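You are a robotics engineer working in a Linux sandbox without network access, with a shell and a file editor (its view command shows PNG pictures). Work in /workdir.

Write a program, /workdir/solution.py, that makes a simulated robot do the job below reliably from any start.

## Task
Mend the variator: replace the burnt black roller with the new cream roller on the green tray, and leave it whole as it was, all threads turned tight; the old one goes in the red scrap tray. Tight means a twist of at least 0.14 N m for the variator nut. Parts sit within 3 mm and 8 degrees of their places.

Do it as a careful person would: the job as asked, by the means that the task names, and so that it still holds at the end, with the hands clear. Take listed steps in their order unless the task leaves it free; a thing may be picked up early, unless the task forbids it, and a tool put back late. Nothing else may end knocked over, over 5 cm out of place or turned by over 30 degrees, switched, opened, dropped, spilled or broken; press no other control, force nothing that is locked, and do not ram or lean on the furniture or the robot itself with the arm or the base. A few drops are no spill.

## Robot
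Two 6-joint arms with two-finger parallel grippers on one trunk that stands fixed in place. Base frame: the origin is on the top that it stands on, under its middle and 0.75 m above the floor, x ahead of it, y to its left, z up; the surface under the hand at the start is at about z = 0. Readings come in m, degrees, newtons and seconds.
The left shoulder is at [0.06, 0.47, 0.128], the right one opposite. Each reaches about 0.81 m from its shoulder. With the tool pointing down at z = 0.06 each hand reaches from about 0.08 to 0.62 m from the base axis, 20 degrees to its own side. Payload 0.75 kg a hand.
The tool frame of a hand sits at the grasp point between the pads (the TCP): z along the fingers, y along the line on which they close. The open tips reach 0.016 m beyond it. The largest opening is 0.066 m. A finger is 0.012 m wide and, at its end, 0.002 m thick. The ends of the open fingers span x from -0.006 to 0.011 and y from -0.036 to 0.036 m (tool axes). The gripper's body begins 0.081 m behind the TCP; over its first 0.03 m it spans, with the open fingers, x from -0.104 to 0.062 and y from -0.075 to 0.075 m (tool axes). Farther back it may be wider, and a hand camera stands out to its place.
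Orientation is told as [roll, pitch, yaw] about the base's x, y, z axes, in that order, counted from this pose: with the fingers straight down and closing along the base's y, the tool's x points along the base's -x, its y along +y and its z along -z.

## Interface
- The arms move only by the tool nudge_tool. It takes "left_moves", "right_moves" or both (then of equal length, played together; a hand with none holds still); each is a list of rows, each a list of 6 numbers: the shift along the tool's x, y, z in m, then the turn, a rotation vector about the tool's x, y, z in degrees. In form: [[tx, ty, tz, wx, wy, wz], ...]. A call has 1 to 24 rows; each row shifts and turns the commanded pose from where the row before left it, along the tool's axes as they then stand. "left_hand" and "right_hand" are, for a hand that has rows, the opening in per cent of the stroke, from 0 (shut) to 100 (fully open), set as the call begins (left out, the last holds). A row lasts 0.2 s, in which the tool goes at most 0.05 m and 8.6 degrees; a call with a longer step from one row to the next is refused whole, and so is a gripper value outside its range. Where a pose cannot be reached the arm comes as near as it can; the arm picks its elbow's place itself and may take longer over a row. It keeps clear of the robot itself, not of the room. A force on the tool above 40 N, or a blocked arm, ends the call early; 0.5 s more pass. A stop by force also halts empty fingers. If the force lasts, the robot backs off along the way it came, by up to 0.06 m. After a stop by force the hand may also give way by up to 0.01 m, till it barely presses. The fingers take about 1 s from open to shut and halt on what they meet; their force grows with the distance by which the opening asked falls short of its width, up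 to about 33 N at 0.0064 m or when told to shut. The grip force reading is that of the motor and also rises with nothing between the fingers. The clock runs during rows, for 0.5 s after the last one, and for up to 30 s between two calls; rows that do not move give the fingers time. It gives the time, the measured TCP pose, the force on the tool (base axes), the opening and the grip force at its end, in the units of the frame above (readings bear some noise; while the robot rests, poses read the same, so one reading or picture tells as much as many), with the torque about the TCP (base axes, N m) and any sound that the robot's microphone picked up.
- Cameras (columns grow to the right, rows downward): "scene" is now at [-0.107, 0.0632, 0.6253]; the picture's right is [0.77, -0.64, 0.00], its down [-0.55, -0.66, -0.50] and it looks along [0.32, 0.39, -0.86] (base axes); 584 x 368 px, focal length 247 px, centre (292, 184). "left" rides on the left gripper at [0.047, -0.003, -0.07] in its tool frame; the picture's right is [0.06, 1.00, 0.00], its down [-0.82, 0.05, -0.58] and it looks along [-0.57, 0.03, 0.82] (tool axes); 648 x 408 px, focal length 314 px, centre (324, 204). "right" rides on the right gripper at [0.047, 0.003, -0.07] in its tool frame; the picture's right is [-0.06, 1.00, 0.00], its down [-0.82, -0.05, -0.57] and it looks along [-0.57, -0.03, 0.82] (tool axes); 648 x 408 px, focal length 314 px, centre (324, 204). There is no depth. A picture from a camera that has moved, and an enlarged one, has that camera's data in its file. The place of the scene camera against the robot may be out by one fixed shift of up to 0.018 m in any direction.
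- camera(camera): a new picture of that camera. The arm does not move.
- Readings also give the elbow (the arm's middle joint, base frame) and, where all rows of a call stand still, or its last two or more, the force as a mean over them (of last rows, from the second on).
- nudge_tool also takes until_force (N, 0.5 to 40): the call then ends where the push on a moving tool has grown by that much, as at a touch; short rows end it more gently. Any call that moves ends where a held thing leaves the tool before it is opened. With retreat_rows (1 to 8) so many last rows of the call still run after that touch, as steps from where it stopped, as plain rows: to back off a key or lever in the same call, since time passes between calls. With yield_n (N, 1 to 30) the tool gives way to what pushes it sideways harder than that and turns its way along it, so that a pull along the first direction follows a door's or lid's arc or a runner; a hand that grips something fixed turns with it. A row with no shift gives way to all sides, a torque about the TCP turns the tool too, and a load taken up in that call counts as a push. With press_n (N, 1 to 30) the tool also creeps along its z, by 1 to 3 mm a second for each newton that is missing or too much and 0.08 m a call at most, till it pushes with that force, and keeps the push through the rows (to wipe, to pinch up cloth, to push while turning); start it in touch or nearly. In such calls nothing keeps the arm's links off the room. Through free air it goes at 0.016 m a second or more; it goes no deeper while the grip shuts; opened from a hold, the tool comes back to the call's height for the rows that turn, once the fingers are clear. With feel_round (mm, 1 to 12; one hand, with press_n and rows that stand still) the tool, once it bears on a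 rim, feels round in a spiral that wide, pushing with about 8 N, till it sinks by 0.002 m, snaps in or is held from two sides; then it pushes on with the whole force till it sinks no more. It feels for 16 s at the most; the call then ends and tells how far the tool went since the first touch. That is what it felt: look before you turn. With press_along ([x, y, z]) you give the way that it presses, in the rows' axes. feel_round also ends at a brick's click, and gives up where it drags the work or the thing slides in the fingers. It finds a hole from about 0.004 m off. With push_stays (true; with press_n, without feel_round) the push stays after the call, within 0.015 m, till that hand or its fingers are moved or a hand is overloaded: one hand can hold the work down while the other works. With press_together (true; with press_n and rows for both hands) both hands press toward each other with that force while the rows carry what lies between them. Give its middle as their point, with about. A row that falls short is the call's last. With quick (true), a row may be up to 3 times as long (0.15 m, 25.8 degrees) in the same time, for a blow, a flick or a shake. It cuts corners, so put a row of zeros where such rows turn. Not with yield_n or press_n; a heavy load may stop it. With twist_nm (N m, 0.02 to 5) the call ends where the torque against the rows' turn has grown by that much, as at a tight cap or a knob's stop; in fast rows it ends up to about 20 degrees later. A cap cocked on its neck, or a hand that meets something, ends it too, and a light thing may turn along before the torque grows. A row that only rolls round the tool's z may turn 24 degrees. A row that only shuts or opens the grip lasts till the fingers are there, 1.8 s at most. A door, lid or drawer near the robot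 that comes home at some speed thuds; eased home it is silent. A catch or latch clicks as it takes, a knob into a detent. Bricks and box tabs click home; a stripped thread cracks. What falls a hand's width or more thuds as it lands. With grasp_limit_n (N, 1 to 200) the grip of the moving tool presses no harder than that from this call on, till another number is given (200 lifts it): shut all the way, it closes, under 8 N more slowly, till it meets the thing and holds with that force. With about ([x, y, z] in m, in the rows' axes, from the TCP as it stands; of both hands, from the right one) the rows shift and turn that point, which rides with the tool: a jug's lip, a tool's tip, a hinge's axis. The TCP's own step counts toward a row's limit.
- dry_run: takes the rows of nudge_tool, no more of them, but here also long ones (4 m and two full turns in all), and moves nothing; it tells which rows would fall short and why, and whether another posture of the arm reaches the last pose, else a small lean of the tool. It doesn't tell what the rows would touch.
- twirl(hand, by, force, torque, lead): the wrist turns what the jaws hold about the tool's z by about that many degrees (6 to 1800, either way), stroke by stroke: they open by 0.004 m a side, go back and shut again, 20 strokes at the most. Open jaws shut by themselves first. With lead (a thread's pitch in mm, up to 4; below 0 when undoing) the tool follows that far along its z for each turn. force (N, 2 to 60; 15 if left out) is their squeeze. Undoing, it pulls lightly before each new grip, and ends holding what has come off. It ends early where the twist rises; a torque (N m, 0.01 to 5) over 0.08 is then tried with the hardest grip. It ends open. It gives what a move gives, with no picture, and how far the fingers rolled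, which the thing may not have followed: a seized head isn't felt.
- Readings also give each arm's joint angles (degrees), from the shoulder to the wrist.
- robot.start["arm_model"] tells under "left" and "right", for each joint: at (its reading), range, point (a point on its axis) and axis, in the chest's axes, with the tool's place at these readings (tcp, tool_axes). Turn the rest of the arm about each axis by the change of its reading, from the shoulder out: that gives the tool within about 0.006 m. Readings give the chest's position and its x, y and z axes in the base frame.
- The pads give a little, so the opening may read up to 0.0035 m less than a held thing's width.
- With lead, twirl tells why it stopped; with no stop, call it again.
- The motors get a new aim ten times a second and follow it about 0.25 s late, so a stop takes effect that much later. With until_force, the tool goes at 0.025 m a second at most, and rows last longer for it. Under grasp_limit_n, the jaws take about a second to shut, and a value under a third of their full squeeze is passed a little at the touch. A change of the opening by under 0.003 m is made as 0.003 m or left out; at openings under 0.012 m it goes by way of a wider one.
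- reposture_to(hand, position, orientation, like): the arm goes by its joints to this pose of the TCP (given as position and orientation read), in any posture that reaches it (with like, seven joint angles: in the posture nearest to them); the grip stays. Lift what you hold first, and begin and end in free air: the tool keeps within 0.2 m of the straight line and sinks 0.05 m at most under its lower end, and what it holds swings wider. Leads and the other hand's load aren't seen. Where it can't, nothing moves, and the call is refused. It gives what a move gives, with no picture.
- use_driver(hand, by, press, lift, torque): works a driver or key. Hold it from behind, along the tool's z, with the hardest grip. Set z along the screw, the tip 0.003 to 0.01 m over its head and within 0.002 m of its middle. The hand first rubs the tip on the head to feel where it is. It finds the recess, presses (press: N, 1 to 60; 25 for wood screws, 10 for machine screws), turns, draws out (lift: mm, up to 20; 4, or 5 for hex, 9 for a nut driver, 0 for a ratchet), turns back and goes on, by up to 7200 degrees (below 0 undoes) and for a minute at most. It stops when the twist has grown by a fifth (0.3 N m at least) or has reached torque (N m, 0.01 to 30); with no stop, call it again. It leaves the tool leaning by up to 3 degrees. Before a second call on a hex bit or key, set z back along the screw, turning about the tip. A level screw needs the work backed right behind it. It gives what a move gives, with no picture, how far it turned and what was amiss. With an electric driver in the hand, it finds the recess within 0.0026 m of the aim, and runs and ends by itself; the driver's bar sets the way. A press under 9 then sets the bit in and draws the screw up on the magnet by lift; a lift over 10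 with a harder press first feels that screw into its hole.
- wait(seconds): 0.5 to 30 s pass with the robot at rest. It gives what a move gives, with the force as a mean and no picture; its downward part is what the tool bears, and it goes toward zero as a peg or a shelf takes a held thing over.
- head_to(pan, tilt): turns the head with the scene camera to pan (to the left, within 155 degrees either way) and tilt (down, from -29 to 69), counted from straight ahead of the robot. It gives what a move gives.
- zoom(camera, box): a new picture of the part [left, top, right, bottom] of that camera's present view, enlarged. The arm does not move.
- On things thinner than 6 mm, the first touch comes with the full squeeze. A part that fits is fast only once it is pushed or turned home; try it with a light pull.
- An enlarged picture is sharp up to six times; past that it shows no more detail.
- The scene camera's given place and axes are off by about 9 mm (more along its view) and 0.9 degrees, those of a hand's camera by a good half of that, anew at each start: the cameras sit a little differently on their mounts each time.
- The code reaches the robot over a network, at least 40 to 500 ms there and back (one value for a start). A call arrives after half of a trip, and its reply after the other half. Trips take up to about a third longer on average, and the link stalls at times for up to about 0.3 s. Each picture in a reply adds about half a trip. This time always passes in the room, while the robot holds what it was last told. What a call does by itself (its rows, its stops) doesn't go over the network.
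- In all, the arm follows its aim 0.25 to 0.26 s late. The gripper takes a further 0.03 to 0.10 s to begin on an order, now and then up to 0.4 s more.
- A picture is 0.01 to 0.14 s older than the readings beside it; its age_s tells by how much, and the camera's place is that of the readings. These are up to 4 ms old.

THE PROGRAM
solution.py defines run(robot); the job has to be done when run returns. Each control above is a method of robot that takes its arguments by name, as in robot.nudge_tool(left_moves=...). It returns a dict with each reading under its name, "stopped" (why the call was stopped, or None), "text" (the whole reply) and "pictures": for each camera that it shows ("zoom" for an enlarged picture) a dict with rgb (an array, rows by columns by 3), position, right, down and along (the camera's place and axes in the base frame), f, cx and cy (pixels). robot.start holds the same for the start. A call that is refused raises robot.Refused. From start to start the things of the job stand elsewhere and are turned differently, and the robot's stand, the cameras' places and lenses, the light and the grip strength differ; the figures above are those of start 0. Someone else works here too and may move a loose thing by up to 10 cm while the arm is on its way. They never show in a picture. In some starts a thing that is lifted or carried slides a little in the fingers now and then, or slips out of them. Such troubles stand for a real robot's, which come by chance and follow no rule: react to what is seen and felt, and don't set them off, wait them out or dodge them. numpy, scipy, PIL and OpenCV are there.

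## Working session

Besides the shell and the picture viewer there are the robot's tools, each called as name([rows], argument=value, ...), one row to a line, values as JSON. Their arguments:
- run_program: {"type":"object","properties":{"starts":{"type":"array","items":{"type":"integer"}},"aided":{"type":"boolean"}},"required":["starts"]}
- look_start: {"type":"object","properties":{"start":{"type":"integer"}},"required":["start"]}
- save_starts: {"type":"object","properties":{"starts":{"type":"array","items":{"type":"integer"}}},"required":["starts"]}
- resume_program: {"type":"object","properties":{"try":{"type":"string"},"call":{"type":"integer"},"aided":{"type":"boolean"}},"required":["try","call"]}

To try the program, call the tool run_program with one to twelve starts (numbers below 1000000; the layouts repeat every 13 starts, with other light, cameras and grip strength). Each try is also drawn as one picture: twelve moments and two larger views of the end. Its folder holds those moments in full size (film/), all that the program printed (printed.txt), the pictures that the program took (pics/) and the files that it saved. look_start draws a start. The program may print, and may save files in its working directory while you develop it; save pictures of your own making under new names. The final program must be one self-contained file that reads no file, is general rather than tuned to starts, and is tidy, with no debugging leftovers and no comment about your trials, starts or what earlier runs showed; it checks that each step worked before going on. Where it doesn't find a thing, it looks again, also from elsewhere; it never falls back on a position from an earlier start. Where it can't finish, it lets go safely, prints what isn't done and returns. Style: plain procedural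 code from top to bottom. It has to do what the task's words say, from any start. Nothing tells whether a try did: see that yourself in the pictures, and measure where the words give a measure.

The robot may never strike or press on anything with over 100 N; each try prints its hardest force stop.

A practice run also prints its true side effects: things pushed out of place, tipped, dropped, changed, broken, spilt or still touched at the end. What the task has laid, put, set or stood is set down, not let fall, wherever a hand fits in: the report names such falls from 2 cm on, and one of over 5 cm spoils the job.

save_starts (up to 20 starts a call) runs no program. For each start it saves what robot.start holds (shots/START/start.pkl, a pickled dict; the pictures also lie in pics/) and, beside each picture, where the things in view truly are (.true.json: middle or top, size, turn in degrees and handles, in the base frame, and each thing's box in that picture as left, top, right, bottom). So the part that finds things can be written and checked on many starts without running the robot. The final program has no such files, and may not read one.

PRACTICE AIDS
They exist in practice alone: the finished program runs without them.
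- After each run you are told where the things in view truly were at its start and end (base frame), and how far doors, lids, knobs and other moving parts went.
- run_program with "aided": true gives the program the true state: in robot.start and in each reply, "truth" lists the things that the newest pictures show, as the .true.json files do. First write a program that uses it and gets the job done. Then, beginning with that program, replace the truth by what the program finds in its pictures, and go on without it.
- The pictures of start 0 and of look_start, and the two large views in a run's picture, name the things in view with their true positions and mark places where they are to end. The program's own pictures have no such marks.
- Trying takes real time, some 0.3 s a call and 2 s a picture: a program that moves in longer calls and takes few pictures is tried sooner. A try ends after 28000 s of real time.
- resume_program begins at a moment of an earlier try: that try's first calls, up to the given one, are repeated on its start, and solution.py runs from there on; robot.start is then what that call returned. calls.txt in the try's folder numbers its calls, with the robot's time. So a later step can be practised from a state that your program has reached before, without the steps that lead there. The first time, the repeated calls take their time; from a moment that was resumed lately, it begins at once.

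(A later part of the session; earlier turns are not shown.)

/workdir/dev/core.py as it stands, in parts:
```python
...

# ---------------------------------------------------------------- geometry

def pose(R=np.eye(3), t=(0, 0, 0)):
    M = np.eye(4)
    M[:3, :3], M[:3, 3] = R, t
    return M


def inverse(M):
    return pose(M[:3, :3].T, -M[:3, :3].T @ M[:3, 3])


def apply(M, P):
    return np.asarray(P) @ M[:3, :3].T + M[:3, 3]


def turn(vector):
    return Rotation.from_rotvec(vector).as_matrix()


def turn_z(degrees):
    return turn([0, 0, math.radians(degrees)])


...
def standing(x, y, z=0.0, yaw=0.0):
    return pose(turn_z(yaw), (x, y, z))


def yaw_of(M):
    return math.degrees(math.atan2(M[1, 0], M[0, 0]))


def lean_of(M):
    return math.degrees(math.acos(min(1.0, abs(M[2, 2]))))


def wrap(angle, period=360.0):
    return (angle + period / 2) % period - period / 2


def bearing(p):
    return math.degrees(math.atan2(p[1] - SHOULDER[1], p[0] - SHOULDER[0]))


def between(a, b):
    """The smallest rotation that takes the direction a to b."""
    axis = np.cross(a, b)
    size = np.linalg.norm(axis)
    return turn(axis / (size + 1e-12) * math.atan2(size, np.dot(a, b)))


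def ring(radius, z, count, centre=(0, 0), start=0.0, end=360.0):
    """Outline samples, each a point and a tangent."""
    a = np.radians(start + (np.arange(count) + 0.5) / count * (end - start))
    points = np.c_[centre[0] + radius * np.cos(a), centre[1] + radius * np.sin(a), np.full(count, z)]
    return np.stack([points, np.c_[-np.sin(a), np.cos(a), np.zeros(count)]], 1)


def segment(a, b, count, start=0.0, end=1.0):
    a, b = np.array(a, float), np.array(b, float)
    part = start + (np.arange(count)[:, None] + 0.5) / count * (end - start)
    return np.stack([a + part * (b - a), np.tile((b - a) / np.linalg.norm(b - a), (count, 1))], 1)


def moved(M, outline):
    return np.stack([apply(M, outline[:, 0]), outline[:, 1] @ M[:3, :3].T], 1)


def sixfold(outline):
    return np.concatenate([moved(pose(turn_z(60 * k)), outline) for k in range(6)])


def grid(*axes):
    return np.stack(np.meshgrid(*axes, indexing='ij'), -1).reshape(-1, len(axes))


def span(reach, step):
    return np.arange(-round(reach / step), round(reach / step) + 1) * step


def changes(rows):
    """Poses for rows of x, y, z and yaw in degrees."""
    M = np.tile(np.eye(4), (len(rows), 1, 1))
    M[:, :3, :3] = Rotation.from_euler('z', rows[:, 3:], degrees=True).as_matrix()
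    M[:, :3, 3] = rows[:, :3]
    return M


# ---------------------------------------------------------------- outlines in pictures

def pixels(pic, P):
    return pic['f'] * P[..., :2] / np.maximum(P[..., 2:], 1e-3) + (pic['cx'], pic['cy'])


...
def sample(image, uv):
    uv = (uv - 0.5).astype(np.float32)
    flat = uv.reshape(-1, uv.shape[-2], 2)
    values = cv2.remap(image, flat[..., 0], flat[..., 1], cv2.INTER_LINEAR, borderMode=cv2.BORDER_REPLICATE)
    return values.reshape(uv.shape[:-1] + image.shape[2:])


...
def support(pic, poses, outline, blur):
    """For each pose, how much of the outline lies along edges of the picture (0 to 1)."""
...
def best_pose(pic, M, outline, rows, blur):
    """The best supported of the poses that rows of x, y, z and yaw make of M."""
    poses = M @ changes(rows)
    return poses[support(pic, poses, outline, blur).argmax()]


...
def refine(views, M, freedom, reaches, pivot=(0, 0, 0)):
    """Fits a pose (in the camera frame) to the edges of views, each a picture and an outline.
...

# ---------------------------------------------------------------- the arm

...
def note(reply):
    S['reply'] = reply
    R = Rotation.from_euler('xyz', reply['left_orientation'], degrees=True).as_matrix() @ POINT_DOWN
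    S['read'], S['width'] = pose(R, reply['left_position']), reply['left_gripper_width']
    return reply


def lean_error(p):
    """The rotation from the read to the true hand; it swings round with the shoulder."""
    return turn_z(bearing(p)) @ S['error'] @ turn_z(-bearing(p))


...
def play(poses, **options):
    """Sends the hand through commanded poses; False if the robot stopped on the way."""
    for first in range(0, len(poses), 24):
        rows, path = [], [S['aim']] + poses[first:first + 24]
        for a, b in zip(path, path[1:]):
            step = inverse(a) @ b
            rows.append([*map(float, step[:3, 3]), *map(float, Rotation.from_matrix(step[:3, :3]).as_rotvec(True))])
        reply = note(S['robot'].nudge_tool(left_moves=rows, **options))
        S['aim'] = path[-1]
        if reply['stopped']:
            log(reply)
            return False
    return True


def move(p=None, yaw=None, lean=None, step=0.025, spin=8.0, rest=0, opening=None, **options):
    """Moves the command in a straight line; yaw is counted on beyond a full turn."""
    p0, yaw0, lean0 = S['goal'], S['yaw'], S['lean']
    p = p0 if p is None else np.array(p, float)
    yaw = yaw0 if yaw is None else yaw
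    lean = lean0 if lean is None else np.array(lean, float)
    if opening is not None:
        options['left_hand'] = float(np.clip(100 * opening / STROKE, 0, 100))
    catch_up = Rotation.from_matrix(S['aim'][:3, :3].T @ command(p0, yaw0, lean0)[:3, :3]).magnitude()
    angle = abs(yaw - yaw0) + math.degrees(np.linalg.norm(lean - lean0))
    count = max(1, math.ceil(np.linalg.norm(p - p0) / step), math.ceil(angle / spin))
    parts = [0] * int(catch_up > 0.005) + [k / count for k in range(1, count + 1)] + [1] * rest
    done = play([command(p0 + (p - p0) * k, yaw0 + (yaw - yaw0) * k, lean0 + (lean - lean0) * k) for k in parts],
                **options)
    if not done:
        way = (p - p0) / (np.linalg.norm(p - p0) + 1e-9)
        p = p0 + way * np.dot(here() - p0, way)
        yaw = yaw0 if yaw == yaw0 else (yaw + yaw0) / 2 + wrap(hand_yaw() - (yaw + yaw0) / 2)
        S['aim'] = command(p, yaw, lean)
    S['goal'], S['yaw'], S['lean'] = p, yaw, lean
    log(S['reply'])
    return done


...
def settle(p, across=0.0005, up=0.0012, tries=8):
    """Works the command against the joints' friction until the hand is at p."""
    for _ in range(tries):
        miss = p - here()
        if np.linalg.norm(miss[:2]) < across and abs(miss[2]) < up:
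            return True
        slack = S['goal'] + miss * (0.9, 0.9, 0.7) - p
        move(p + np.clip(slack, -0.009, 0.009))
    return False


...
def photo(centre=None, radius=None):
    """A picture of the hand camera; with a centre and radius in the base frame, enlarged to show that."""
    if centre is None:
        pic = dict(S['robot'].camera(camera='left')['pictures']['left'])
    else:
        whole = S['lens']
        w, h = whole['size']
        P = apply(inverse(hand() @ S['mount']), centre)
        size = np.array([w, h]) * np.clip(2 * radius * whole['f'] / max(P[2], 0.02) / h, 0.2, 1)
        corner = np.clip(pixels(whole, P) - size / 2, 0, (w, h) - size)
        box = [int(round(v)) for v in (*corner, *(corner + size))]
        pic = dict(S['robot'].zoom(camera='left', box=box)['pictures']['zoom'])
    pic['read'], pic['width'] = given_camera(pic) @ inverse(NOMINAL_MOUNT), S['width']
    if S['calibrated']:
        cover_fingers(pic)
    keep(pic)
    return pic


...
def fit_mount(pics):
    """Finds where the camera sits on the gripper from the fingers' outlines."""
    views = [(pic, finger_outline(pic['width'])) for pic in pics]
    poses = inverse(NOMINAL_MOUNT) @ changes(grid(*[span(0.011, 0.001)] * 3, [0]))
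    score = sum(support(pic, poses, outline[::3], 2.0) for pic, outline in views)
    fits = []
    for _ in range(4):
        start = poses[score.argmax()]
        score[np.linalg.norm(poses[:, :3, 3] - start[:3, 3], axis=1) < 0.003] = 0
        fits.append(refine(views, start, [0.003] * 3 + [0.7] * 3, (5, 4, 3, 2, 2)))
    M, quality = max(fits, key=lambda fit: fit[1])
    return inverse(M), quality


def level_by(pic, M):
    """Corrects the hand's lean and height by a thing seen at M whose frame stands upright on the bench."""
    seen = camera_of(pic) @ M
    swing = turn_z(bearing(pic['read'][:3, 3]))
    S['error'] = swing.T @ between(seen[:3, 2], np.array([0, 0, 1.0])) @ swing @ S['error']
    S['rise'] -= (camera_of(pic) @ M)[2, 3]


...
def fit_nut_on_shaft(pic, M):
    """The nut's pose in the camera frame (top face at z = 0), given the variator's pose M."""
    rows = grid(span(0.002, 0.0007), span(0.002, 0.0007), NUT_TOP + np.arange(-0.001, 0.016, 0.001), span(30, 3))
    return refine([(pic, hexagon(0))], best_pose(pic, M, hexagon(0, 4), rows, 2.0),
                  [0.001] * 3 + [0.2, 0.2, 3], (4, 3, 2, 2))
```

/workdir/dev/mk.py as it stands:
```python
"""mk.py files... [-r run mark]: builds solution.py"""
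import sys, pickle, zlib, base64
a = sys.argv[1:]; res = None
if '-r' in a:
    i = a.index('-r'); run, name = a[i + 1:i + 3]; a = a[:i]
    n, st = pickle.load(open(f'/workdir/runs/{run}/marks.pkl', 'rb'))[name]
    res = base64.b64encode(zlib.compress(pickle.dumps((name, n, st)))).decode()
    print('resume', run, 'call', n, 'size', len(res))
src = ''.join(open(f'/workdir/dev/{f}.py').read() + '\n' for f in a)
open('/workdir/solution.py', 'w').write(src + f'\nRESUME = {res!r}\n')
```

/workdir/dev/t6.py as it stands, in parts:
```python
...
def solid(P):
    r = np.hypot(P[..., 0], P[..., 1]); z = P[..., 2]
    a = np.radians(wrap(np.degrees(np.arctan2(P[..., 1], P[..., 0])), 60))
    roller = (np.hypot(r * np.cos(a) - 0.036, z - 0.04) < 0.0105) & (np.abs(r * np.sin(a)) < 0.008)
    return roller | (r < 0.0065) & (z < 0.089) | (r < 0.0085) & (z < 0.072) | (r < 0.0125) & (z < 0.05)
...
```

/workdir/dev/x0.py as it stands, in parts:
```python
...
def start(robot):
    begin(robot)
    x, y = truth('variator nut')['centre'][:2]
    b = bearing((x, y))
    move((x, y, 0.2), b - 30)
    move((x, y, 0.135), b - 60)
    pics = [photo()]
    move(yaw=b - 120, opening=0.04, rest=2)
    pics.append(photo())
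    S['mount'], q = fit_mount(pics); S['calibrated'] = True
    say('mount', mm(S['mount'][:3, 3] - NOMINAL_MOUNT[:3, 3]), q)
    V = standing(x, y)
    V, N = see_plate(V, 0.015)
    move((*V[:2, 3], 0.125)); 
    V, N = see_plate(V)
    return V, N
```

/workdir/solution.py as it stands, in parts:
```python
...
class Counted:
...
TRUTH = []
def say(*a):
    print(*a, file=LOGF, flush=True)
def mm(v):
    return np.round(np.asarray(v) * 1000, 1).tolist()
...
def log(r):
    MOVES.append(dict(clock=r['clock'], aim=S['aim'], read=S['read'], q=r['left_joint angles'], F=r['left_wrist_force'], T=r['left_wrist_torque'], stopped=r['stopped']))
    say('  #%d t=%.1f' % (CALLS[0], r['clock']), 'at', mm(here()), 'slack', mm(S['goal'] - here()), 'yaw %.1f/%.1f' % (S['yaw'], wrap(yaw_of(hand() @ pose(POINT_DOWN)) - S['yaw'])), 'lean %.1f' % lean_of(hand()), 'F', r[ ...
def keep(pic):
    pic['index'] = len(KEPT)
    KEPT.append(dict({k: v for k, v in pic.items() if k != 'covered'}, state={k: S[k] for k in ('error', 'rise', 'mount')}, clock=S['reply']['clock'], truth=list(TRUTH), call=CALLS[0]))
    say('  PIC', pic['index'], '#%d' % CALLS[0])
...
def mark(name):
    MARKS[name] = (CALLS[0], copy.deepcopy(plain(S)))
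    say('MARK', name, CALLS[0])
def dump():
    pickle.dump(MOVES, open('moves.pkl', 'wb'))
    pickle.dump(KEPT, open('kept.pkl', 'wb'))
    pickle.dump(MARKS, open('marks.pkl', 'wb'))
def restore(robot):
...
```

View /workdir/pics/m.png

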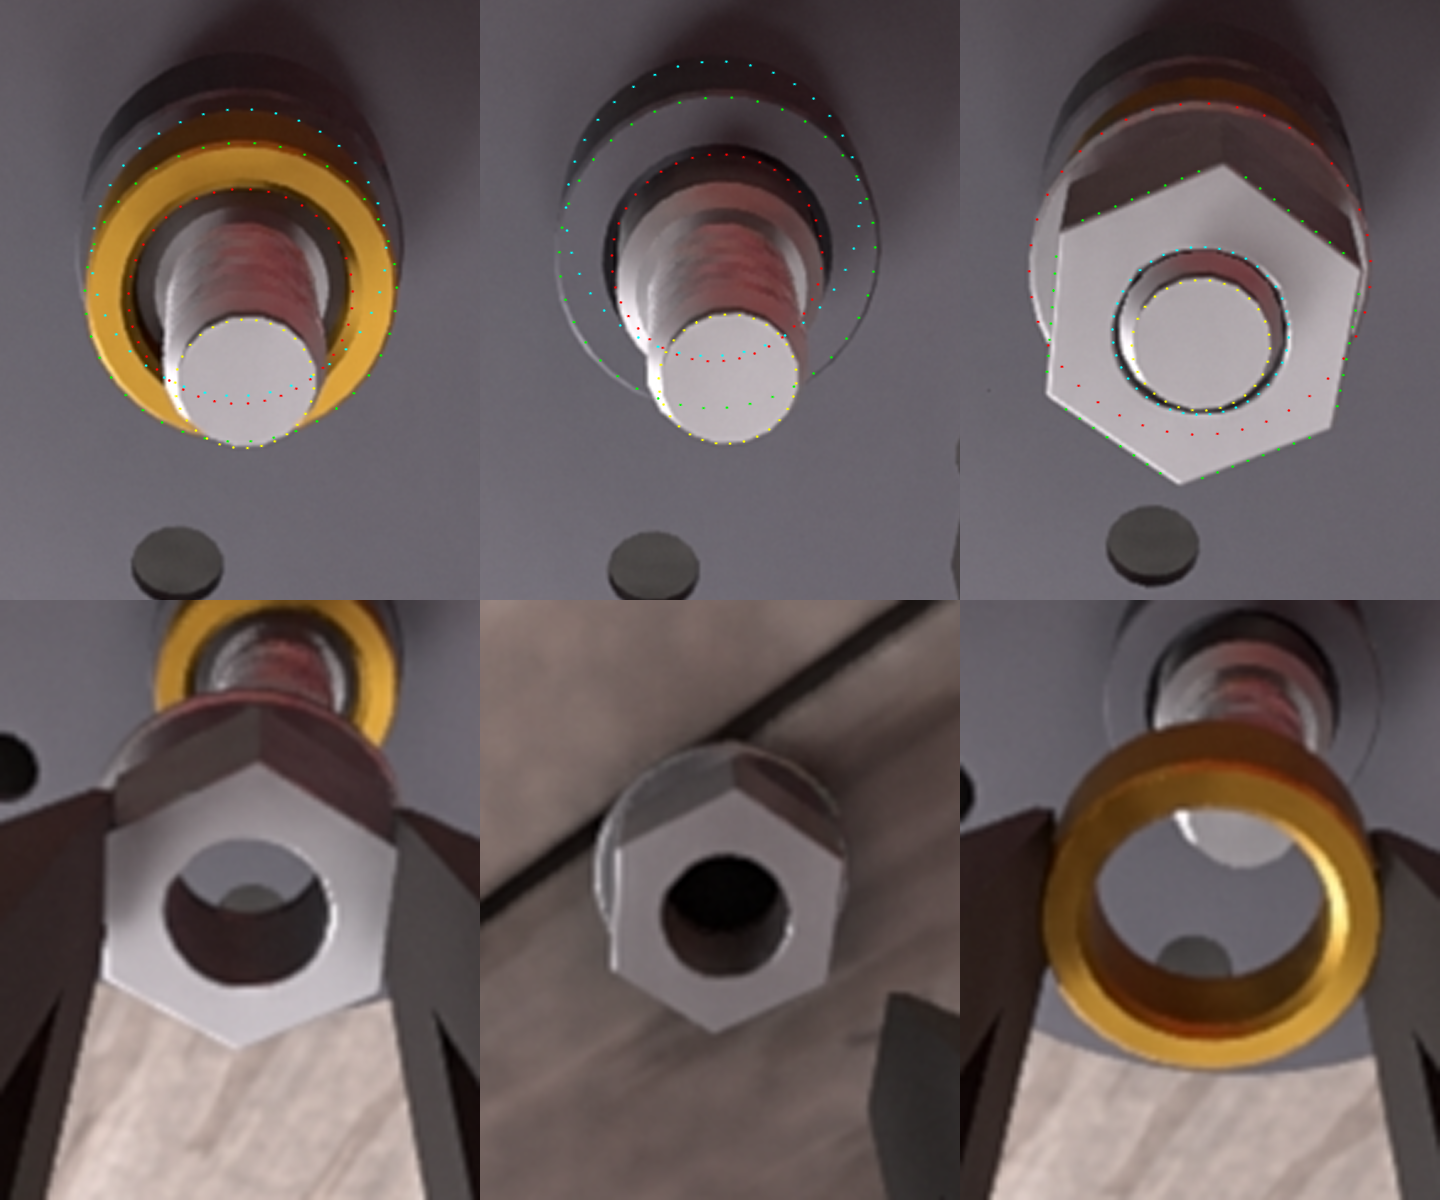

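```bash
cd /workdir/dev; python - <<'EOF'
s=open('core.py').read()
a=s.index("# ---------------------------------------------------------------- geometry"); b=s.index("# ---------------------------------------------------------------- the arm")
open('b_geom.py','w').write(s[a:b].rstrip()+'\n\n')
EOF
cat > a_head.py <<'EOF'
"""Mends the variator with the left arm: nut, collar and ramp plate come off, the burnt roller is
exchanged for the new one, and the stack goes back on and is screwed tight."""
import math

import cv2
import numpy as np
from scipy.spatial.transform import Rotation

# ---------------------------------------------------------------- sizes (m)

SHOULDER = np.array([0.06, 0.47])
POINT_DOWN = np.diag([-1.0, 1.0, -1.0])
UP = np.array([0.0, 0.0, 1.0])
TIP = 0.016                    # fingertips beyond the TCP
PAD = 0.0035                   # middle of the fingertips along the tool's x
STROKE = 0.066
# Corners of a finger's outline in the tool frame, y counted from its inner face.
FINGER = np.array([[0.00854, 0.00016, 0.01599], [-0.00144, -0.00016, 0.01506],
                   [0.01527, 0.01747, -0.02003], [-0.02376, 0.00610, -0.04492]])
CLEAR = 0.135                  # TCP height at which a held part passes over the variator

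SHAFT_TOP, PITCH = 0.089, 0.00175
POCKET_RING, POCKET_FLOOR = 0.036, 0.030
SEAT = {'plate': 0.050, 'collar': 0.064, 'nut': 0.0735}
TRAY_FLOOR = 0.004

S = {}                         # what is known of the robot and the job during a run


class Trouble(Exception):
    """A step did not work."""

EOF
cat > c_arm.py <<'EOF'
# ---------------------------------------------------------------- the arm

def note(reply):
    S['reply'] = reply
    R = Rotation.from_euler('xyz', reply['left_orientation'], degrees=True).as_matrix() @ POINT_DOWN
    S['read'], S['width'] = pose(R, reply['left_position']), reply['left_gripper_width']
    return reply


def lean_error(p):
    """The rotation from the read to the true hand; it swings round with the shoulder."""
    return turn_z(bearing(p)) @ S['error'] @ turn_z(-bearing(p))


def corrected(read):
    return pose(lean_error(read[:3, 3]) @ read[:3, :3], read[:3, 3] + S['rise'] * UP)


def hand():
    return corrected(S['read'])


def here():
    return hand()[:3, 3]


def hand_yaw():
    return yaw_of(hand() @ pose(POINT_DOWN))


def command(p, yaw):
    """The pose to command for an upright hand at a true place and yaw."""
    return pose(lean_error(p).T @ turn_z(yaw) @ POINT_DOWN, p - S['rise'] * UP)


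def play(poses, **options):
    """Sends the hand through commanded poses; False if the robot stopped on the way."""
    for first in range(0, len(poses), 24):
        rows, path = [], [S['aim']] + poses[first:first + 24]
        for a, b in zip(path, path[1:]):
            step = inverse(a) @ b
            rows.append([*step[:3, 3].tolist(), *Rotation.from_matrix(step[:3, :3]).as_rotvec(True).tolist()])
        S['aim'] = path[-1]
        if note(S['robot'].nudge_tool(left_moves=rows, **options))['stopped']:
            return False
    return True


def move(p=None, yaw=None, step=0.03, spin=8.0, rest=0, opening=None, **options):
    """Moves the command along a straight line; False if stopped. The yaw counts on past a full turn."""
    p0, yaw0 = S['goal'], S['yaw']
    p = p0 if p is None else np.array(p, float)
    yaw = yaw0 if yaw is None else yaw
    if opening is not None:
        options['left_hand'] = float(np.clip(100 * opening / STROKE, 0, 100))
    behind = Rotation.from_matrix(S['aim'][:3, :3].T @ command(p0, yaw0)[:3, :3]).magnitude()
    count = max(1, math.ceil(np.linalg.norm(p - p0) / step), math.ceil(abs(yaw - yaw0) / spin))
    parts = [0] * int(behind > 0.002 or spin > 8) + [k / count for k in range(1, count + 1)] + [1] * rest
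    done = play([command(p0 + (p - p0) * k, yaw0 + (yaw - yaw0) * k) for k in parts], **options)
    if not done:
        way, middle = (p - p0) / (np.linalg.norm(p - p0) + 1e-9), (yaw + yaw0) / 2
        p = p0 + way * np.dot(here() - p0, way)
        yaw = yaw0 if yaw == yaw0 else middle + wrap(hand_yaw() - middle)
        S['aim'] = command(p, yaw)
    S['goal'], S['yaw'] = p, yaw
    log(S['reply'])  #D
    return done


def roll(yaw, spin=22.0, **options):
    return move(yaw=yaw, spin=spin, **options)


def wrist_yaw(p, yaw, period=360.0, near=None):
    """Of the yaws that are alike, the one that the wrist can take at p and that is nearest to another."""
    near = S['yaw'] + bearing(p) - bearing(here()) if near is None else near
    choices = bearing(p) + wrap(yaw - bearing(p), period) + period * np.arange(-6, 7)
    choices = choices[np.abs(choices - bearing(p)) <= max(160, period / 2)]
    return choices[np.abs(choices - near).argmin()]


def travel(p, yaw=None, opening=None):
    """Goes to p, over the top of the variator if it is near the way."""
    p, start = np.array(p, float), S['goal']
    yaw = S['yaw'] + bearing(p) - bearing(start) if yaw is None else yaw
    way = np.linspace(start[:2], p[:2], 20)
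    passes = 'variator' not in S or np.linalg.norm(way - S['variator'][:2, 3], axis=1).min() < 0.13
    height = max(p[2], CLEAR if passes else 0.07)
    done = True
    if np.linalg.norm(p[:2] - start[:2]) > 0.012 or abs(yaw - S['yaw']) > 20:
        if start[2] < height - 0.003:
            done = move((*start[:2], height))
        swing = yaw - S['yaw'] - bearing(p) + bearing(start)
        if abs(swing) > 80:
            done = done and roll(S['yaw'] + swing - math.copysign(30, swing))
        done = done and move((*p[:2], height), yaw, opening=opening)
        if height > p[2]:
            done = done and move(p)
    else:
        done = move(p, yaw, opening=opening)
    if not done:
        raise Trouble('the arm was stopped on its way')


def steer(p, dz):
    """The next command that brings the hand over p against the joints' friction."""
    slack = S['goal'][:2] + 0.8 * (p - here())[:2] - p[:2]
    return np.array([*(p[:2] + np.clip(slack, -0.006, 0.006)), S['goal'][2] + dz])


def settle(p, across=0.0005, up=0.0012, tries=8):
    """Works the command against the joints' friction until the hand is at p."""
    for _ in range(tries):
        miss = p - here()
        if np.linalg.norm(miss[:2]) < across and abs(miss[2]) < up:
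            return True
        move(steer(p, np.clip(S['goal'][2] + 0.7 * miss[2] - p[2], -0.009, 0.009) + p[2] - S['goal'][2]))
    return False


def descend(p, across=0.0005, force=7.0):
    """Comes down to p in ever shorter steps while steering; False if it meets something before."""
    for _ in range(25):
        miss = p - here()
        centred = np.linalg.norm(miss[:2]) < across
        if miss[2] > -0.0007:
            return True if centred else settle(p, across, tries=5) or True
        dz = miss[2] * 0.6 if miss[2] < -0.008 else max(miss[2], -0.004 if centred else -0.002)
        if not move(steer(p, dz), step=0.004, until_force=force) or S['goal'][2] < here()[2] - 0.012:
            return False
    return False


def touch_down(depth, force=5.0):
    """Goes straight down by depth at the most; whether the hand met something."""
    return not move(S['goal'] - depth * UP, step=0.002, until_force=force)


def shut():
    move(here(), opening=0, rest=4)
    return S['width']


def release(by=0.012):
    move(opening=S['width'] + by, rest=3)
    S['held'] = None


# ---------------------------------------------------------------- the hand camera

NOMINAL_MOUNT = pose(turn([-0.49031, -0.46187, 1.45964]), (0.04732, -0.00287, -0.06993))


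def given_camera(pic):
    axes = np.stack([pic['right'], pic['down'], pic['along']], 1)
    return pose(Rotation.from_matrix(axes).as_matrix(), pic['position'])


def finger_corners(width, side):
    return (FINGER + (0, width / 2, 0)) * (1, side, 1)


def finger_outline(width):
    parts = []
    for side in (-1, 1):
        near, far, back, inner = finger_corners(width, side)
        parts += [segment(near, back, 24, 0.03), segment(near, far, 8, 0.2, 0.9), segment(far, inner, 30, 0.03)]
    return np.concatenate(parts)


def cover_fingers(pic):
    covered = np.zeros(pic['rgb'].shape[:2], np.uint8)
    for side in (-1, 1):
        near, far, back, inner = pixels(pic, apply(inverse(S['mount']), finger_corners(pic['width'], side)))
        shape = [near, far, far + 3 * (inner - far), near + 4 * (back - near)]
        cv2.fillPoly(covered, [np.round(shape).astype(np.int32)], 255)
    pic['covered'] = cv2.dilate(covered, np.ones((5, 5), np.uint8))


def photo(centre=None, radius=None):
    """A picture of the hand camera; with a centre and radius in the base frame, enlarged to show that."""
    if centre is None:
        pic = dict(S['robot'].camera(camera='left')['pictures']['left'])
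    else:
        w, h = S['lens']['size']
        P = apply(inverse(hand() @ S['mount']), centre)
        size = np.array([w, h]) * np.clip(2 * radius * S['lens']['f'] / max(P[2], 0.02) / h, 0.25, 1)
        corner = np.clip(pixels(S['lens'], P) - size / 2, 0, (w, h) - size)
        box = [int(round(v)) for v in (*corner, *(corner + size))]
        pic = dict(S['robot'].zoom(camera='left', box=box)['pictures']['zoom'])
    pic['read'], pic['width'] = given_camera(pic) @ inverse(NOMINAL_MOUNT), S['width']
    cover_fingers(pic)
    keep(pic)  #D
    return pic


def camera_of(pic):
    return corrected(pic['read']) @ S['mount']


def fit_mount(pics):
    """Finds where the camera sits on the gripper from the fingers' outlines."""
    views = [({k: v for k, v in pic.items() if k != 'covered'}, finger_outline(pic['width'])) for pic in pics]
    poses = inverse(NOMINAL_MOUNT) @ changes(grid(*[span(0.011, 0.001)] * 3, [0]))
    score = sum(support(pic, poses, outline[::3], 2.0) for pic, outline in views)
    fits = []
    for _ in range(4):
        start = poses[score.argmax()]
        score[np.linalg.norm(poses[:, :3, 3] - start[:3, 3], axis=1) < 0.003] = 0
        fits.append(refine(views, start, [0.003] * 3 + [0.7] * 3, (5, 4, 3, 2, 2)))
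    M, quality = max(fits, key=lambda fit: fit[1])
    return inverse(M), quality


def level_by(pic, M):
    """Corrects the hand's lean and height by a thing seen at M whose frame stands upright on the bench."""
    seen = camera_of(pic) @ M
    swing = turn_z(bearing(pic['read'][:3, 3]))
    S['error'] = swing.T @ between(seen[:3, 2], UP) @ swing @ S['error']
    shift = -(camera_of(pic) @ M)[2, 3]
    S['rise'] += shift
    S['goal'] = S['goal'] + shift * UP

EOF
cat > d_shapes.py <<'EOF'
# ---------------------------------------------------------------- the parts' outlines
# Each is given in the part's own frame (origin at its foot, z up) for an eye at a place in that frame.

def flank(radius, low, high, eye, count=24):
    """The sides of an upright cylinder and the near half of its foot."""
    facing = math.degrees(math.atan2(eye[1], eye[0]))
    half = math.degrees(math.acos(min(1.0, radius / (math.hypot(eye[0], eye[1]) + 1e-9))))
    ends = [turn_z(facing + side * half)[:2, 0] * radius for side in (-1, 1)]
    return np.concatenate([ring(radius, low, count // 2, start=facing - half, end=facing + half)] +
                          [segment((*end, low), (*end, high), count // 6, 0.1, 0.9) for end in ends])


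def unhidden(outline, eye, solid):
    """The part of an outline from which the way to the eye is not blocked by a solid."""
    way = eye - outline[:, 0]
    way /= np.linalg.norm(way, axis=1, keepdims=True)
    return outline[~solid(outline[:, None, 0] + way[:, None] * np.arange(0.003, 0.08, 0.002)[:, None]).any(1)]


def hexagon(z, count=8):
    return sixfold(segment((0.011, -0.00635, z), (0.011, 0.00635, z), count, 0.1, 0.9))


def nut_outline(eye):
    return np.concatenate([hexagon(0.013), ring(0.0064, 0.013, 32), flank(0.0135, 0.001, 0.002, eye)[:12]])


def collar_outline(eye):
    return np.concatenate([ring(0.0125, 0.009, 48), ring(0.009, 0.0085, 32), flank(0.0125, 0, 0.009, eye)])


def plate_outline(eye):
    holes = sixfold(ring(0.00475, 0.002, 16, turn_z(30)[:2, 0] * 0.038))
    return np.concatenate([ring(0.054, 0.002, 120), holes])


def roller_outline(eye):
    """The roller lies with its axis along y."""
    lying = pose(turn([-math.pi / 2, 0, 0]), (0, 0, 0.01))
    x, y, z = apply(inverse(lying), eye)
    facing = math.degrees(math.atan2(y, x))
    parts = [segment((*side, -0.006), (*side, 0.006), 14)
             for side in (turn_z(facing + a)[:2, 0] * 0.01 for a in np.degrees(np.arccos(0.01 / math.hypot(x, y))) * np.array([-1, 1]))]
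    for end in (-1, 1):
        parts.append(ring(0.0097, end * 0.0071, 16, start=facing - 80, end=facing + 80))
        if end * z > 0.02:
            parts.append(ring(0.0097, end * 0.0071, 14, start=facing + 100, end=facing + 260))
    return moved(lying, np.concatenate(parts))


def in_shaft(P):
    r, z = np.hypot(P[..., 0], P[..., 1]), P[..., 2]
    return (r < 0.0065) & (z < SHAFT_TOP) | (r < 0.009) & (z < 0.072)


def in_open_pulley(P):
    r, z = np.hypot(P[..., 0], P[..., 1]), P[..., 2]
    a = np.radians(wrap(np.degrees(np.arctan2(P[..., 1], P[..., 0])), 60))
    rollers = (np.hypot(r * np.cos(a) - POCKET_RING, z - 0.04) < 0.0105) & (np.abs(r * np.sin(a)) < 0.008)
    return rollers | in_shaft(P) | (r < 0.0125) & (z < 0.047)


def shaft_tip():
    return ring(0.005, SHAFT_TOP, 32)


def open_outline(eye):
    """The variator without its plate: rim, pockets, boss and shaft."""
    pocket = [segment((0.0225, -0.008, 0.04), (0.0225, 0.008, 0.04), 6, 0.1, 0.9)]
    for y in (-0.0108, 0.0108):
        pocket += [segment((0.024, y, 0.04), (0.0516, y, 0.04), 10, 0.1, 0.9)]
    parts = [sixfold(np.concatenate(pocket)), ring(0.056, 0.041, 70), ring(0.0596, 0.041, 90), ring(0.0125, 0.0467, 24)]
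    return np.concatenate([unhidden(np.concatenate(parts), eye, in_open_pulley), shaft_tip()])


def closed_outline(eye):
    """The variator with its plate on."""
    return unhidden(moved(pose(t=SEAT['plate'] * UP), plate_outline(eye)), eye, in_shaft)


# radius and middle: the ball that holds the outline; period: the turn after which the part looks the same;
# width, tips, ahead: how it is gripped (the fingertips' height over its foot, its axis along the tool's x).
SHAPES = {
    'nut': dict(outline=nut_outline, radius=0.016, middle=0.008, period=60, width=0.022, tips=0.0042, ahead=0.0),
    'collar': dict(outline=collar_outline, radius=0.015, middle=0.005, period=0, width=0.025, tips=0.002, ahead=PAD),
    'plate': dict(outline=plate_outline, radius=0.046, middle=0.002, period=60, width=0.028, tips=0.005, ahead=PAD),
    'roller': dict(outline=roller_outline, radius=0.014, middle=0.01, period=180, width=0.015, tips=0.0115, ahead=PAD),
    'open': dict(outline=open_outline, radius=0.05, middle=0.045, period=60),
    'closed': dict(outline=closed_outline, radius=0.046, middle=0.052, period=60),
}


def fit(pic, name, guess, reach, rise=0.002, swing=None, lean=1.0):
    """A part's pose in the camera frame and the fit's quality. The guess (base frame) may be off by reach
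    sideways, by rise in height, by swing degrees in yaw and by lean degrees."""
    shape, M = SHAPES[name], inverse(camera_of(pic)) @ guess
    swing = shape['period'] / 2 if swing is None else swing
    outline = shape['outline'](inverse(M)[:3, 3])
    scale = pic['f'] / np.linalg.norm(apply(M, shape['middle'] * UP))
    step = max(4 / scale, reach / 10)
    poses = M @ changes(grid(span(reach, step), span(reach, step), span(rise, 2 * step),
                             span(swing, math.degrees(1.5 * step / shape['radius']))))
    score = support(pic, poses, outline[::max(1, len(outline) // 60)], step * scale * 0.6)
    fits = []
    for _ in range(4):
        M = poses[score.argmax()]
        score[np.linalg.norm(poses[:, :3, 3] - M[:3, 3], axis=1) < 2.5 * step] = 0
        freedom = [2 * step, 2 * step, max(rise, 0.001), lean, lean, 4 if shape['period'] else 0.01]
        fits.append(refine([(pic, shape['outline'](inverse(M)[:3, 3]))], M, freedom,
                           (max(7, 1.5 * step * scale), 6, 4, 3, 2, 2), shape['middle'] * UP))
    M, quality = max(fits, key=lambda found: found[1])
    fitted(pic, name, M, quality, guess)  #D
    return M, quality


def upright(M):
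    return standing(*M[:3, 3], yaw_of(M))


def picture_of(name, guess, reach):
    return photo(apply(guess, SHAPES[name]['middle'] * UP), SHAPES[name]['radius'] + reach)

EOF
cat > f_job.py <<'EOF'
# ---------------------------------------------------------------- finding and handling parts

def see(name, guess, reach, **spread):
    """A part's pose in the base frame, from a new picture."""
    pic = picture_of(name, guess, reach)
    M, quality = fit(pic, name, guess, reach, **spread)
    return camera_of(pic) @ M


def see_variator(reach=0.004, rise=0.002, lean=1.0, swing=6, level=True):
    name = 'closed' if S['closed'] else 'open'
    pic = picture_of(name, S['variator'], reach)
    M, quality = fit(pic, name, S['variator'], reach, rise, swing, lean)
    if level:
        level_by(pic, M)
    seen = camera_of(pic) @ M
    middle = apply(seen, 0.06 * UP)
    S['variator'] = standing(*(middle - 0.06 * UP), yaw_of(seen))
    return pic


def on_axis(z):
    return apply(S['variator'], z * UP)


def over_variator(yaw=None, opening=None, height=0.125):
    travel(on_axis(height), yaw, opening)
    see_variator(0.008)


def grip_place(name, foot, yaw):
    """Where the TCP has to be to grip a part."""
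    shape = SHAPES[name]
    return foot + (shape['tips'] + TIP) * UP + turn_z(yaw)[:, 0] * shape['ahead']


def take(name, M, yaw, sight):
    """Comes down on a part at M, looks once more by sight(), and grips it."""
    shape = SHAPES[name]
    opening = shape['width'] + 0.012
    move(grip_place(name, M[:3, 3], yaw) + 0.016 * UP, yaw, step=0.015, opening=opening)
    M = sight(M)
    if not descend(grip_place(name, M[:3, 3], yaw), 0.0007):
        raise Trouble('the fingers met something above the ' + name)
    if abs(shut() - shape['width']) > 0.003:
        raise Trouble('the fingers did not close on the ' + name)
    S['held'] = name
    S['in hand'] = pose(POINT_DOWN @ turn_z(yaw_of(M) - hand_yaw()), (shape['ahead'], 0, TIP + here()[2] - TIP - M[2, 3]))
    parts()  #D


def look_in_hand():
    name = S['held']
    pic = picture_of(name, hand() @ S['in hand'], 0.005)
    M, quality = fit(pic, name, hand() @ S['in hand'], 0.003, 0.004, 4 if SHAPES[name]['period'] else 0, 3.0)
    say('IN HAND', name, mm(S['in hand'][:3, 3]), '->', mm((S['mount'] @ M)[:3, 3]), 'lean %.1f' % lean_of(S['mount'] @ M))  #D
    S['in hand'] = S['mount'] @ M


def holding_at(foot):
    """Where the TCP has to be for the held part's foot to be at a place."""
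    return foot - turn_z(S['yaw']) @ POINT_DOWN @ S['in hand'][:3, 3]


def lift(height):
    """Draws the held part straight up until its foot is at that height."""
    top = here()[2] + height - (hand() @ S['in hand'])[2, 3]
    move((*S['goal'][:2], top + 0.006), step=0.01)
    look_in_hand()


def set_down(spot, yaw=None):
    """Stands the held part on a level place and backs off; returns its pose."""
    name, spot = S['held'], np.array(spot, float)
    travel(spot + 0.06 * UP, yaw)
    move(holding_at(spot) + 0.008 * UP, step=0.015)
    if not touch_down(0.02):
        raise Trouble('nothing was felt under the ' + name)
    M = upright(hand() @ S['in hand'])
    release()
    move(S['goal'] + 0.04 * UP, step=0.015)
    M = upright(see(name, M, 0.006))
    parts()  #D
    return M


def free_spot(name):
    """A bare place on the bench near the variator."""
    size = 0.056 if name == 'plate' else 0.02
    spots = grid(np.arange(0.02 + size, 0.41 - size, 0.01), np.arange(0.12 + size, 0.53 - size, 0.01))
    things = [(SHOULDER, 0.14), (S['variator'][:2, 3], 0.08 if name == 'plate' else 0.105)]
    things += [(S[tray][:2, 3], 0.075) for tray in ('green', 'red')]
    things += [(M[:2, 3], 0.08 if other == 'plate' else 0.045) for other, M in S['parked'].items() if other != name]
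    room = np.min([np.linalg.norm(spots - centre, axis=1) - radius - size for centre, radius in things], 0)
    cost = np.linalg.norm(spots - S['variator'][:2, 3], axis=1) + 20 * np.maximum(-room, 0)
    return np.array([*spots[cost.argmin()], 0.0])


def park():
    name = S['held']
    S['parked'][name] = set_down(free_spot(name))


def fetch(name):
    M = S['parked'][name]
    yaw = wrist_yaw(M[:3, 3], yaw_of(M) + 90, 60, bearing(M[:3, 3]) + (90 if name == 'nut' else 0))
    travel(M[:3, 3] + 0.07 * UP, yaw, SHAPES[name]['width'] + 0.012)
    M = upright(see(name, M, 0.01))
    if name == 'nut':
        yaw = wrist_yaw(M[:3, 3], yaw_of(M) + 90, 60)
    take(name, M, yaw, lambda M: upright(see(name, M, 0.003, swing=5 if SHAPES[name]['period'] else 0)))
    del S['parked'][name]
    lift(0.012)


def seated(name):
    def sight(_):
        see_variator()
        return S['variator'] @ pose(t=SEAT[name] * UP)
    return sight


# ---------------------------------------------------------------- the nut

def see_nut(pic, foot, spread):
    """The height and yaw of the nut on the shaft; its foot is within spread of a height."""
    V = inverse(camera_of(pic)) @ S['variator']
    rows = grid(span(0.0008, 0.0004), span(0.0008, 0.0004), foot + span(spread, 0.0005), span(30, 3))
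    outline = np.concatenate([hexagon(0.013), ring(0.0064, 0.013, 24)])
    M, quality = refine([(pic, outline)], best_pose(pic, V, outline[::2], rows, 2.0),
                        [0.0003, 0.0003, 0.001, 0.1, 0.1, 3], (4, 3, 2, 2), 0.013 * UP)
    M = camera_of(pic) @ M
    say('NUT', mm((inverse(S['variator']) @ M)[:3, 3]), 'yaw %.1f' % yaw_of(M), 'q %.2f' % quality); parts('nut', 'pulley')  #D
    return M[2, 3] - S['variator'][2, 3], yaw_of(M)


def grip_nut(foot, end, spread=0.002):
    """Grips the nut on the shaft with the wrist near one end of its travel; returns the nut's height."""
    centre = bearing(on_axis(0))
    if abs(S['yaw'] - centre - end) > 35:
        roll(S['yaw'] + 60 * round((centre + end - S['yaw']) / 60))
    foot, yaw = see_nut(see_variator(), foot, spread)
    yaw = wrist_yaw(on_axis(0), yaw + 90, 60, centre + end)
    if abs(yaw - S['yaw']) > 1.5:
        move(yaw=yaw)
    p = grip_place('nut', on_axis(foot), yaw)
    if here()[2] > p[2] + 0.003:
        descend(p)
    else:
        settle(p, 0.0006)
    if abs(shut() - SHAPES['nut']['width']) > 0.003:
        raise Trouble('the fingers did not close on the nut')
    return foot


def turn_nut(by, spin=22.0, **options):
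    """Turns the gripped nut, following its thread; counterclockwise is positive."""
    yaw = S['yaw']
    if spin > 8:
        move(S['goal'] + PITCH * by / 360 * UP * (0.5 if by > 0 else 1))
        roll(yaw + by, spin, **options)
    else:
        move(S['goal'] + PITCH * by / 360 * UP, yaw + by, spin=spin, **options)
    return S['yaw'] - yaw


def stroke_room(sign):
    return sign * 168 - (S['yaw'] - bearing(here()))


def take_off_nut():
    over_variator(bearing(on_axis(0)) - 135, 0.036, 0.112)
    foot, turned = SEAT['nut'], 0.0
    for _ in range(14):
        foot = grip_nut(foot, -135)
        by = 0.0
        if turned == 0:
            by += turn_nut(60, 4.0)
        by += turn_nut(stroke_room(1))
        turned, foot = turned + by, min(foot + PITCH * by / 360, 0.0845)
        say('TURNED', turned)  #D
        if turned > 6.4 * 360:
            start = here()[2]
            if move(S['goal'] + 0.016 * UP, step=0.002, until_force=10) and here()[2] > start + 0.005:
                S['held'] = 'nut'
                S['in hand'] = pose(POINT_DOWN @ turn_z(30), (0, 0, start - foot))
                lift(SHAFT_TOP + 0.012)
                park()
                return
        move(here(), opening=0.036, rest=2)
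    raise Trouble('the nut does not come off')


def put_on_nut():
    fetch('nut')
    travel(on_axis(CLEAR), wrist_yaw(on_axis(0), S['yaw'], 1, bearing(on_axis(0)) + 160))
    mark('nut over shaft')  #D
    start_nut()


def start_nut():
    for _ in range(5):
        move(holding_at(on_axis(SHAFT_TOP + 0.01)), step=0.01)
        look_in_hand()
        see_variator()
        descend(holding_at(on_axis(SHAFT_TOP + 0.0015)), 0.0004)
        touch_down(0.012)
        foot = (hand() @ S['in hand'])[2, 3]
        say('FOOT', mm(foot)); parts('nut', 'pulley')  #D
        if foot < SHAFT_TOP - 0.0025:
            break
        move(S['goal'] + 0.02 * UP, step=0.005)
    else:
        raise Trouble('the nut does not find the shaft')
    move(S['goal'] - 0.002 * UP)
    turned = turn_nut(stroke_room(-1), 8.0, twist_nm=0.15)
    S['held'] = None
    for _ in range(14):
        move(here(), opening=0.036, rest=2)
        foot = grip_nut(foot + PITCH * turned / 360, 135)
        if foot > SEAT['nut'] + 0.003:
            turned = turn_nut(stroke_room(-1), twist_nm=0.15)
        else:
            turned = 0
            while stroke_room(-1) < -12:
                turned += turn_nut(-12, 4.0)
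                if abs(S['reply']['left_wrist_torque'][2]) > 0.28:
                    move(here(), opening=0.036, rest=2)
                    see_nut(see_variator(), foot, 0.002)
                    return


# ---------------------------------------------------------------- collar and plate

def take_off(name):
    over_variator(bearing(on_axis(0)), SHAPES[name]['width'] + 0.012)
    take(name, S['variator'] @ pose(t=SEAT[name] * UP), S['yaw'], seated(name))
    lift(SHAFT_TOP + 0.008)
    if name == 'plate':
        S['closed'] = False
        S['plate yaw'] = yaw_of(S['variator'])
    park()


def put_on(name):
    over_variator(bearing(on_axis(0)), 0.04, 0.115)
    fetch(name)
    yaw = bearing(on_axis(0))
    if name == 'plate':
        yaw = wrist_yaw(on_axis(0), yaw_of(S['variator']) - yaw_of(pose(POINT_DOWN) @ S['in hand']), 60, yaw)
    travel(on_axis(CLEAR), yaw)
    move(holding_at(on_axis(SHAFT_TOP + 0.01)), step=0.01)
    look_in_hand()
    if name == 'collar':
        see_variator()
    descend(holding_at(on_axis(SHAFT_TOP + 0.001)), 0.001)
    descend(holding_at(on_axis(SEAT[name] + 0.002)), 0.001)
    touch_down(0.012)
    say('FOOT', mm((hand() @ S['in hand'])[2, 3])); parts()  #D
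    release()
    S['closed'] = True
    move(on_axis(0.125), step=0.015)
    see_variator()
    parts()  #D


# ---------------------------------------------------------------- the rollers

def pocket(k):
    return S['variator'] @ pose(turn_z(60 * k)) @ pose(t=(POCKET_RING, 0, POCKET_FLOOR))


def roller_shades(pic):
    """How light the top of each of the six rollers is."""
    top = grid(span(0.004, 0.002), span(0.004, 0.002), [0.0195])
    shades = []
    for k in range(6):
        uv = pixels(pic, apply(inverse(camera_of(pic)) @ pocket(k), top))
        shades.append(np.median(sample(pic['rgb'], uv[None])[0].sum(1)))
    say('SHADES', shades)  #D
    return np.array(shades)


def pocket_yaw():
    """The hand's yaw at the pocket: the camera on the outer side, unless the wrist cannot turn so far."""
    M = pocket(S['pocket'])
    yaw = wrist_yaw(M[:3, 3], yaw_of(M) + 180)
    return yaw if abs(yaw - bearing(M[:3, 3])) < 168 else wrist_yaw(M[:3, 3], yaw_of(M))


def in_pocket(_=None):
    see_variator()
    return pocket(S['pocket'])


def scrap_old_roller():
    over_variator(bearing(on_axis(0)), STROKE, CLEAR)
    S['pocket'] = int(roller_shades(photo()).argmin())
    M = pocket(S['pocket'])
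    travel((*M[:2, 3], CLEAR), pocket_yaw(), 0.027)
    take('roller', in_pocket(), pocket_yaw(), in_pocket)
    lift(0.06)
    S['red'] = coarse('scrap')  #D
    S['old'] = set_down(S['red'][:3, 3] + TRAY_FLOOR * UP, bearing(S['red'][:3, 3]))


def fit_new_roller():
    M = coarse('new')  #D
    yaw = wrist_yaw(M[:3, 3], yaw_of(M), 180, bearing(M[:3, 3]))
    travel(M[:3, 3] + 0.11 * UP, yaw, 0.027)
    photo()
    M = upright(see('roller', M, 0.012, rise=0.004, swing=12))
    take('roller', M, wrist_yaw(M[:3, 3], yaw_of(M), 180), lambda M: upright(see('roller', M, 0.003, swing=4)))
    lift(0.03)
    M = pocket(S['pocket'])
    travel((*M[:2, 3], CLEAR), pocket_yaw())
    for _ in range(4):
        move(holding_at(in_pocket()[:3, 3] + 0.024 * UP), pocket_yaw(), step=0.015)
        look_in_hand()
        M = in_pocket()
        descend(holding_at(M[:3, 3] + 0.011 * UP), 0.0004)
        touch_down(0.02)
        foot = (hand() @ S['in hand'])[2, 3] - M[2, 3]
        say('FOOT', mm(foot)); parts()  #D
        if foot < 0.003:
            break
        move(S['goal'] + 0.025 * UP, step=0.005)
    else:
        raise Trouble('the roller does not go into its pocket')
    release(0.008)
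    move(S['goal'] + 0.03 * UP, step=0.015)
    see('roller', in_pocket(), 0.003, swing=4)
    parts()  #D


# ---------------------------------------------------------------- the job

def begin(robot):
    S.clear()
    S.update(robot=robot, error=np.eye(3), rise=0.0, mount=NOMINAL_MOUNT, closed=True, held=None, parked={})
    pic = note(robot.start)['pictures']['left']
    S['lens'] = dict(f=pic['f'], cx=pic['cx'], cy=pic['cy'], size=pic['rgb'].shape[1::-1])
    S.update(aim=S['read'], goal=here(), yaw=hand_yaw())


def get_bearings():
    S['variator'], S['green'], S['red'] = coarse('variator nut'), coarse('new'), coarse('scrap')  #D
    centre = bearing(on_axis(0))
    travel(on_axis(0.2), centre - 30)
    move(on_axis(CLEAR), centre - 60)
    pics = [photo()]
    move(yaw=centre - 120, opening=0.04, rest=2)
    pics.append(photo())
    S['mount'], quality = fit_mount(pics)
    say('MOUNT', mm(S['mount'][:3, 3] - NOMINAL_MOUNT[:3, 3]), quality)  #D
    see_variator(0.02, 0.008, 3.0, 30)


def back_off():
    travel(on_axis(0.25), bearing(on_axis(0)))


STEPS = [
    ('find the variator', get_bearings),
    ('take off the nut', take_off_nut),
    ('take off the collar', lambda: take_off('collar')),
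    ('take off the ramp plate', lambda: take_off('plate')),
    ('put the burnt roller in the scrap tray', scrap_old_roller),
    ('fit the new roller', fit_new_roller),
    ('put on the ramp plate', lambda: put_on('plate')),
    ('put on the collar', lambda: put_on('collar')),
    ('screw on the nut', put_on_nut),
    ('back off', back_off),
]
EOF
cat > z_dev.py <<'EOF'
FITS = []
def fitted(pic, name, M, q, guess):
    W = camera_of(pic) @ M
    FITS.append(dict(pic=pic['index'], name=name, M=M, q=q, guess=guess))
    say('  FIT', name, mm(W[:3, 3]), 'off', mm(W[:3, 3] - guess[:3, 3]), 'yaw %.1f lean %.1f q %.2f' % (yaw_of(W), lean_of(W), q))
def coarse(name):
    ts = S.setdefault('t0', S['robot'].start.get('truth'))
    for t in list(TRUTH) + list(ts):
        if name == 'new' and t['name'] == 'cream roller' and t['centre'][2] < 0.02:
            return standing(*t['centre'][:2], 0.004, t['yaw'])
        if t['name'] == name:
            return standing(*t.get('centre', t.get('top'))[:2])
def run(robot):
    robot = Counted(robot)
    try:
        name = restore(robot)
        if not name:
            begin(robot)
        names = [n for n, _ in STEPS]
        if name in EXTRA:
            EXTRA[name]()
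            return
        for what, step in STEPS[names.index(name) if name else 0:]:
            mark(what)
            step()
    except Exception:
        say(traceback.format_exc()); print('FAILED', traceback.format_exc()[-300:])
    finally:
        dump(); pickle.dump(FITS, open('fits.pkl', 'wb'))
EXTRA = {'nut over shaft': start_nut}
EOF
cat > mk.sh <<'EOF'
#!/bin/bash
cd /workdir; python dev/mk.py a_head b_geom c_arm d_shapes f_job dbg z_dev "$@" && python -c "import ast;ast.parse(open('solution.py').read())"
EOF
chmod +x mk.sh; ./mk.sh; python -m pyflakes ../solution.py 2>&1 | head
```

```text
python3.13: No module named pyflakes
```

```bash
cd /workdir/dev; python - <<'EOF'
s=open('f_job.py').read()
s=s.replace("""    yaw = wrist_yaw(M[:3, 3], yaw_of(M) + 90, 60, bearing(M[:3, 3]) + (90 if name == 'nut' else 0))
""","""    if name == 'nut':
        yaw = wrist_yaw(M[:3, 3], yaw_of(M) + 90, 60, bearing(M[:3, 3]))
    else:
        yaw = wrist_yaw(M[:3, 3], yaw_of(M) - yaw_of(S['variator']) + bearing(on_axis(0)))
""")
s=s.replace("""    yaw = bearing(on_axis(0))
    if name == 'plate':
        yaw = wrist_yaw(on_axis(0), yaw_of(S['variator']) - yaw_of(pose(POINT_DOWN) @ S['in hand']), 60, yaw)
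    travel(on_axis(CLEAR), yaw)
""","""    travel(on_axis(CLEAR), wrist_yaw(on_axis(0), yaw_of(S['variator']) - yaw_of(pose(POINT_DOWN) @ S['in hand'])))
""")
s=s.replace("""        S['plate yaw'] = yaw_of(S['variator'])
""","")
open('f_job.py','w').write(s)
EOF
./mk.sh
```

```text
(no output)
```

run_program(starts=[0], aided=true)

```text
start 0: the program ran to its end; ended at 748 s after 515 calls; force stops 0; side effects: none; picture: runs/014_start0/film.png
truly, at the start (base frame, m): variator pulley on its stand middle [0.315, 0.287, 0.045], turned -69.0 degrees; cream roller middle [0.209, 0.096, 0.014], turned -172.0 degrees; ramp plate middle [0.315, 0.287, 0.057], turned -69.0 degrees; spacer collar middle [0.315, 0.287, 0.069], turned -69.0 degrees; variator nut middle [0.315, 0.287, 0.08], turned -69.0 degrees; scrap top [0.326, 0.139, 0.004], turned -93.0 degrees; clutch pressure plate middle [0.49, -0.328, 0.017], turned -80.0 degrees; cardboard scrap middle [0.53, -0.541, 0.001], turned -90.0 degrees; blue flat screwdriver middle [0.545, -0.361, 0.009], turned 93.0 degrees; worn brake shoe middle [0.475, -0.31, 0.013], turned 38.0 degrees; emery stick middle [0.394, -0.27, 0.003], turned 8.0 degrees; gear lever middle [0.629, -0.365, 0.026], turned -88.0 degrees; primary gear middle [0.666, -0.446, 0.059], turned -12.0 degrees; starter motor middle [0.661, -0.363, 0.036], turned -117.0 degrees; clutch plate middle [0.618, -0.29, 0.039], turned -72.0 degrees; float bowl middle [0.425, -0.187, 0.018], turned -120.0 degrees
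truly, at the end (base frame, m): variator pulley on its stand middle [0.315, 0.284, 0.045], turned -68.0 degrees; cream roller middle [0.328, 0.251, 0.04], turned -68.0 degrees; cream roller middle [0.35, 0.279, 0.04], turned -8.0 degrees; cream roller middle [0.293, 0.256, 0.04], turned 47.0 degrees; ramp plate middle [0.315, 0.284, 0.057], turned -68.0 degrees; spacer collar middle [0.315, 0.284, 0.069], turned -68.0 degrees; variator nut middle [0.315, 0.284, 0.08], turned 79.0 degrees; burnt black roller middle [0.326, 0.135, 0.014], turned 129.0 degrees; scrap top [0.326, 0.139, 0.004], turned -93.0 degrees; clutch pressure plate middle [0.49, -0.328, 0.017], turned -80.0 degrees; cardboard scrap middle [0.53, -0.541, 0.001], turned -90.0 degrees; blue flat screwdriver middle [0.545, -0.361, 0.009], turned 93.0 degrees; worn brake shoe middle [0.475, -0.31, 0.013], turned 38.0 degrees; red scrap tray middle [0.326, 0.139, 0.009], turned -93.0 degrees; emery stick middle [0.394, -0.27, 0.003], turned 8.0 degrees; steel brake shoe middle [0.517, 0.22, 0.051], turned 45.0 degrees
truly, parts that move: choke lever turns from 0 (shut) to 45 (open) degrees: -0 at the start, -0 to -0 on the way, -0 at the end; fuel tap lever turns from 0 (shut) to 90 (open) degrees: 0 at the start, 0 to 0 on the way, 0 at the end
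```

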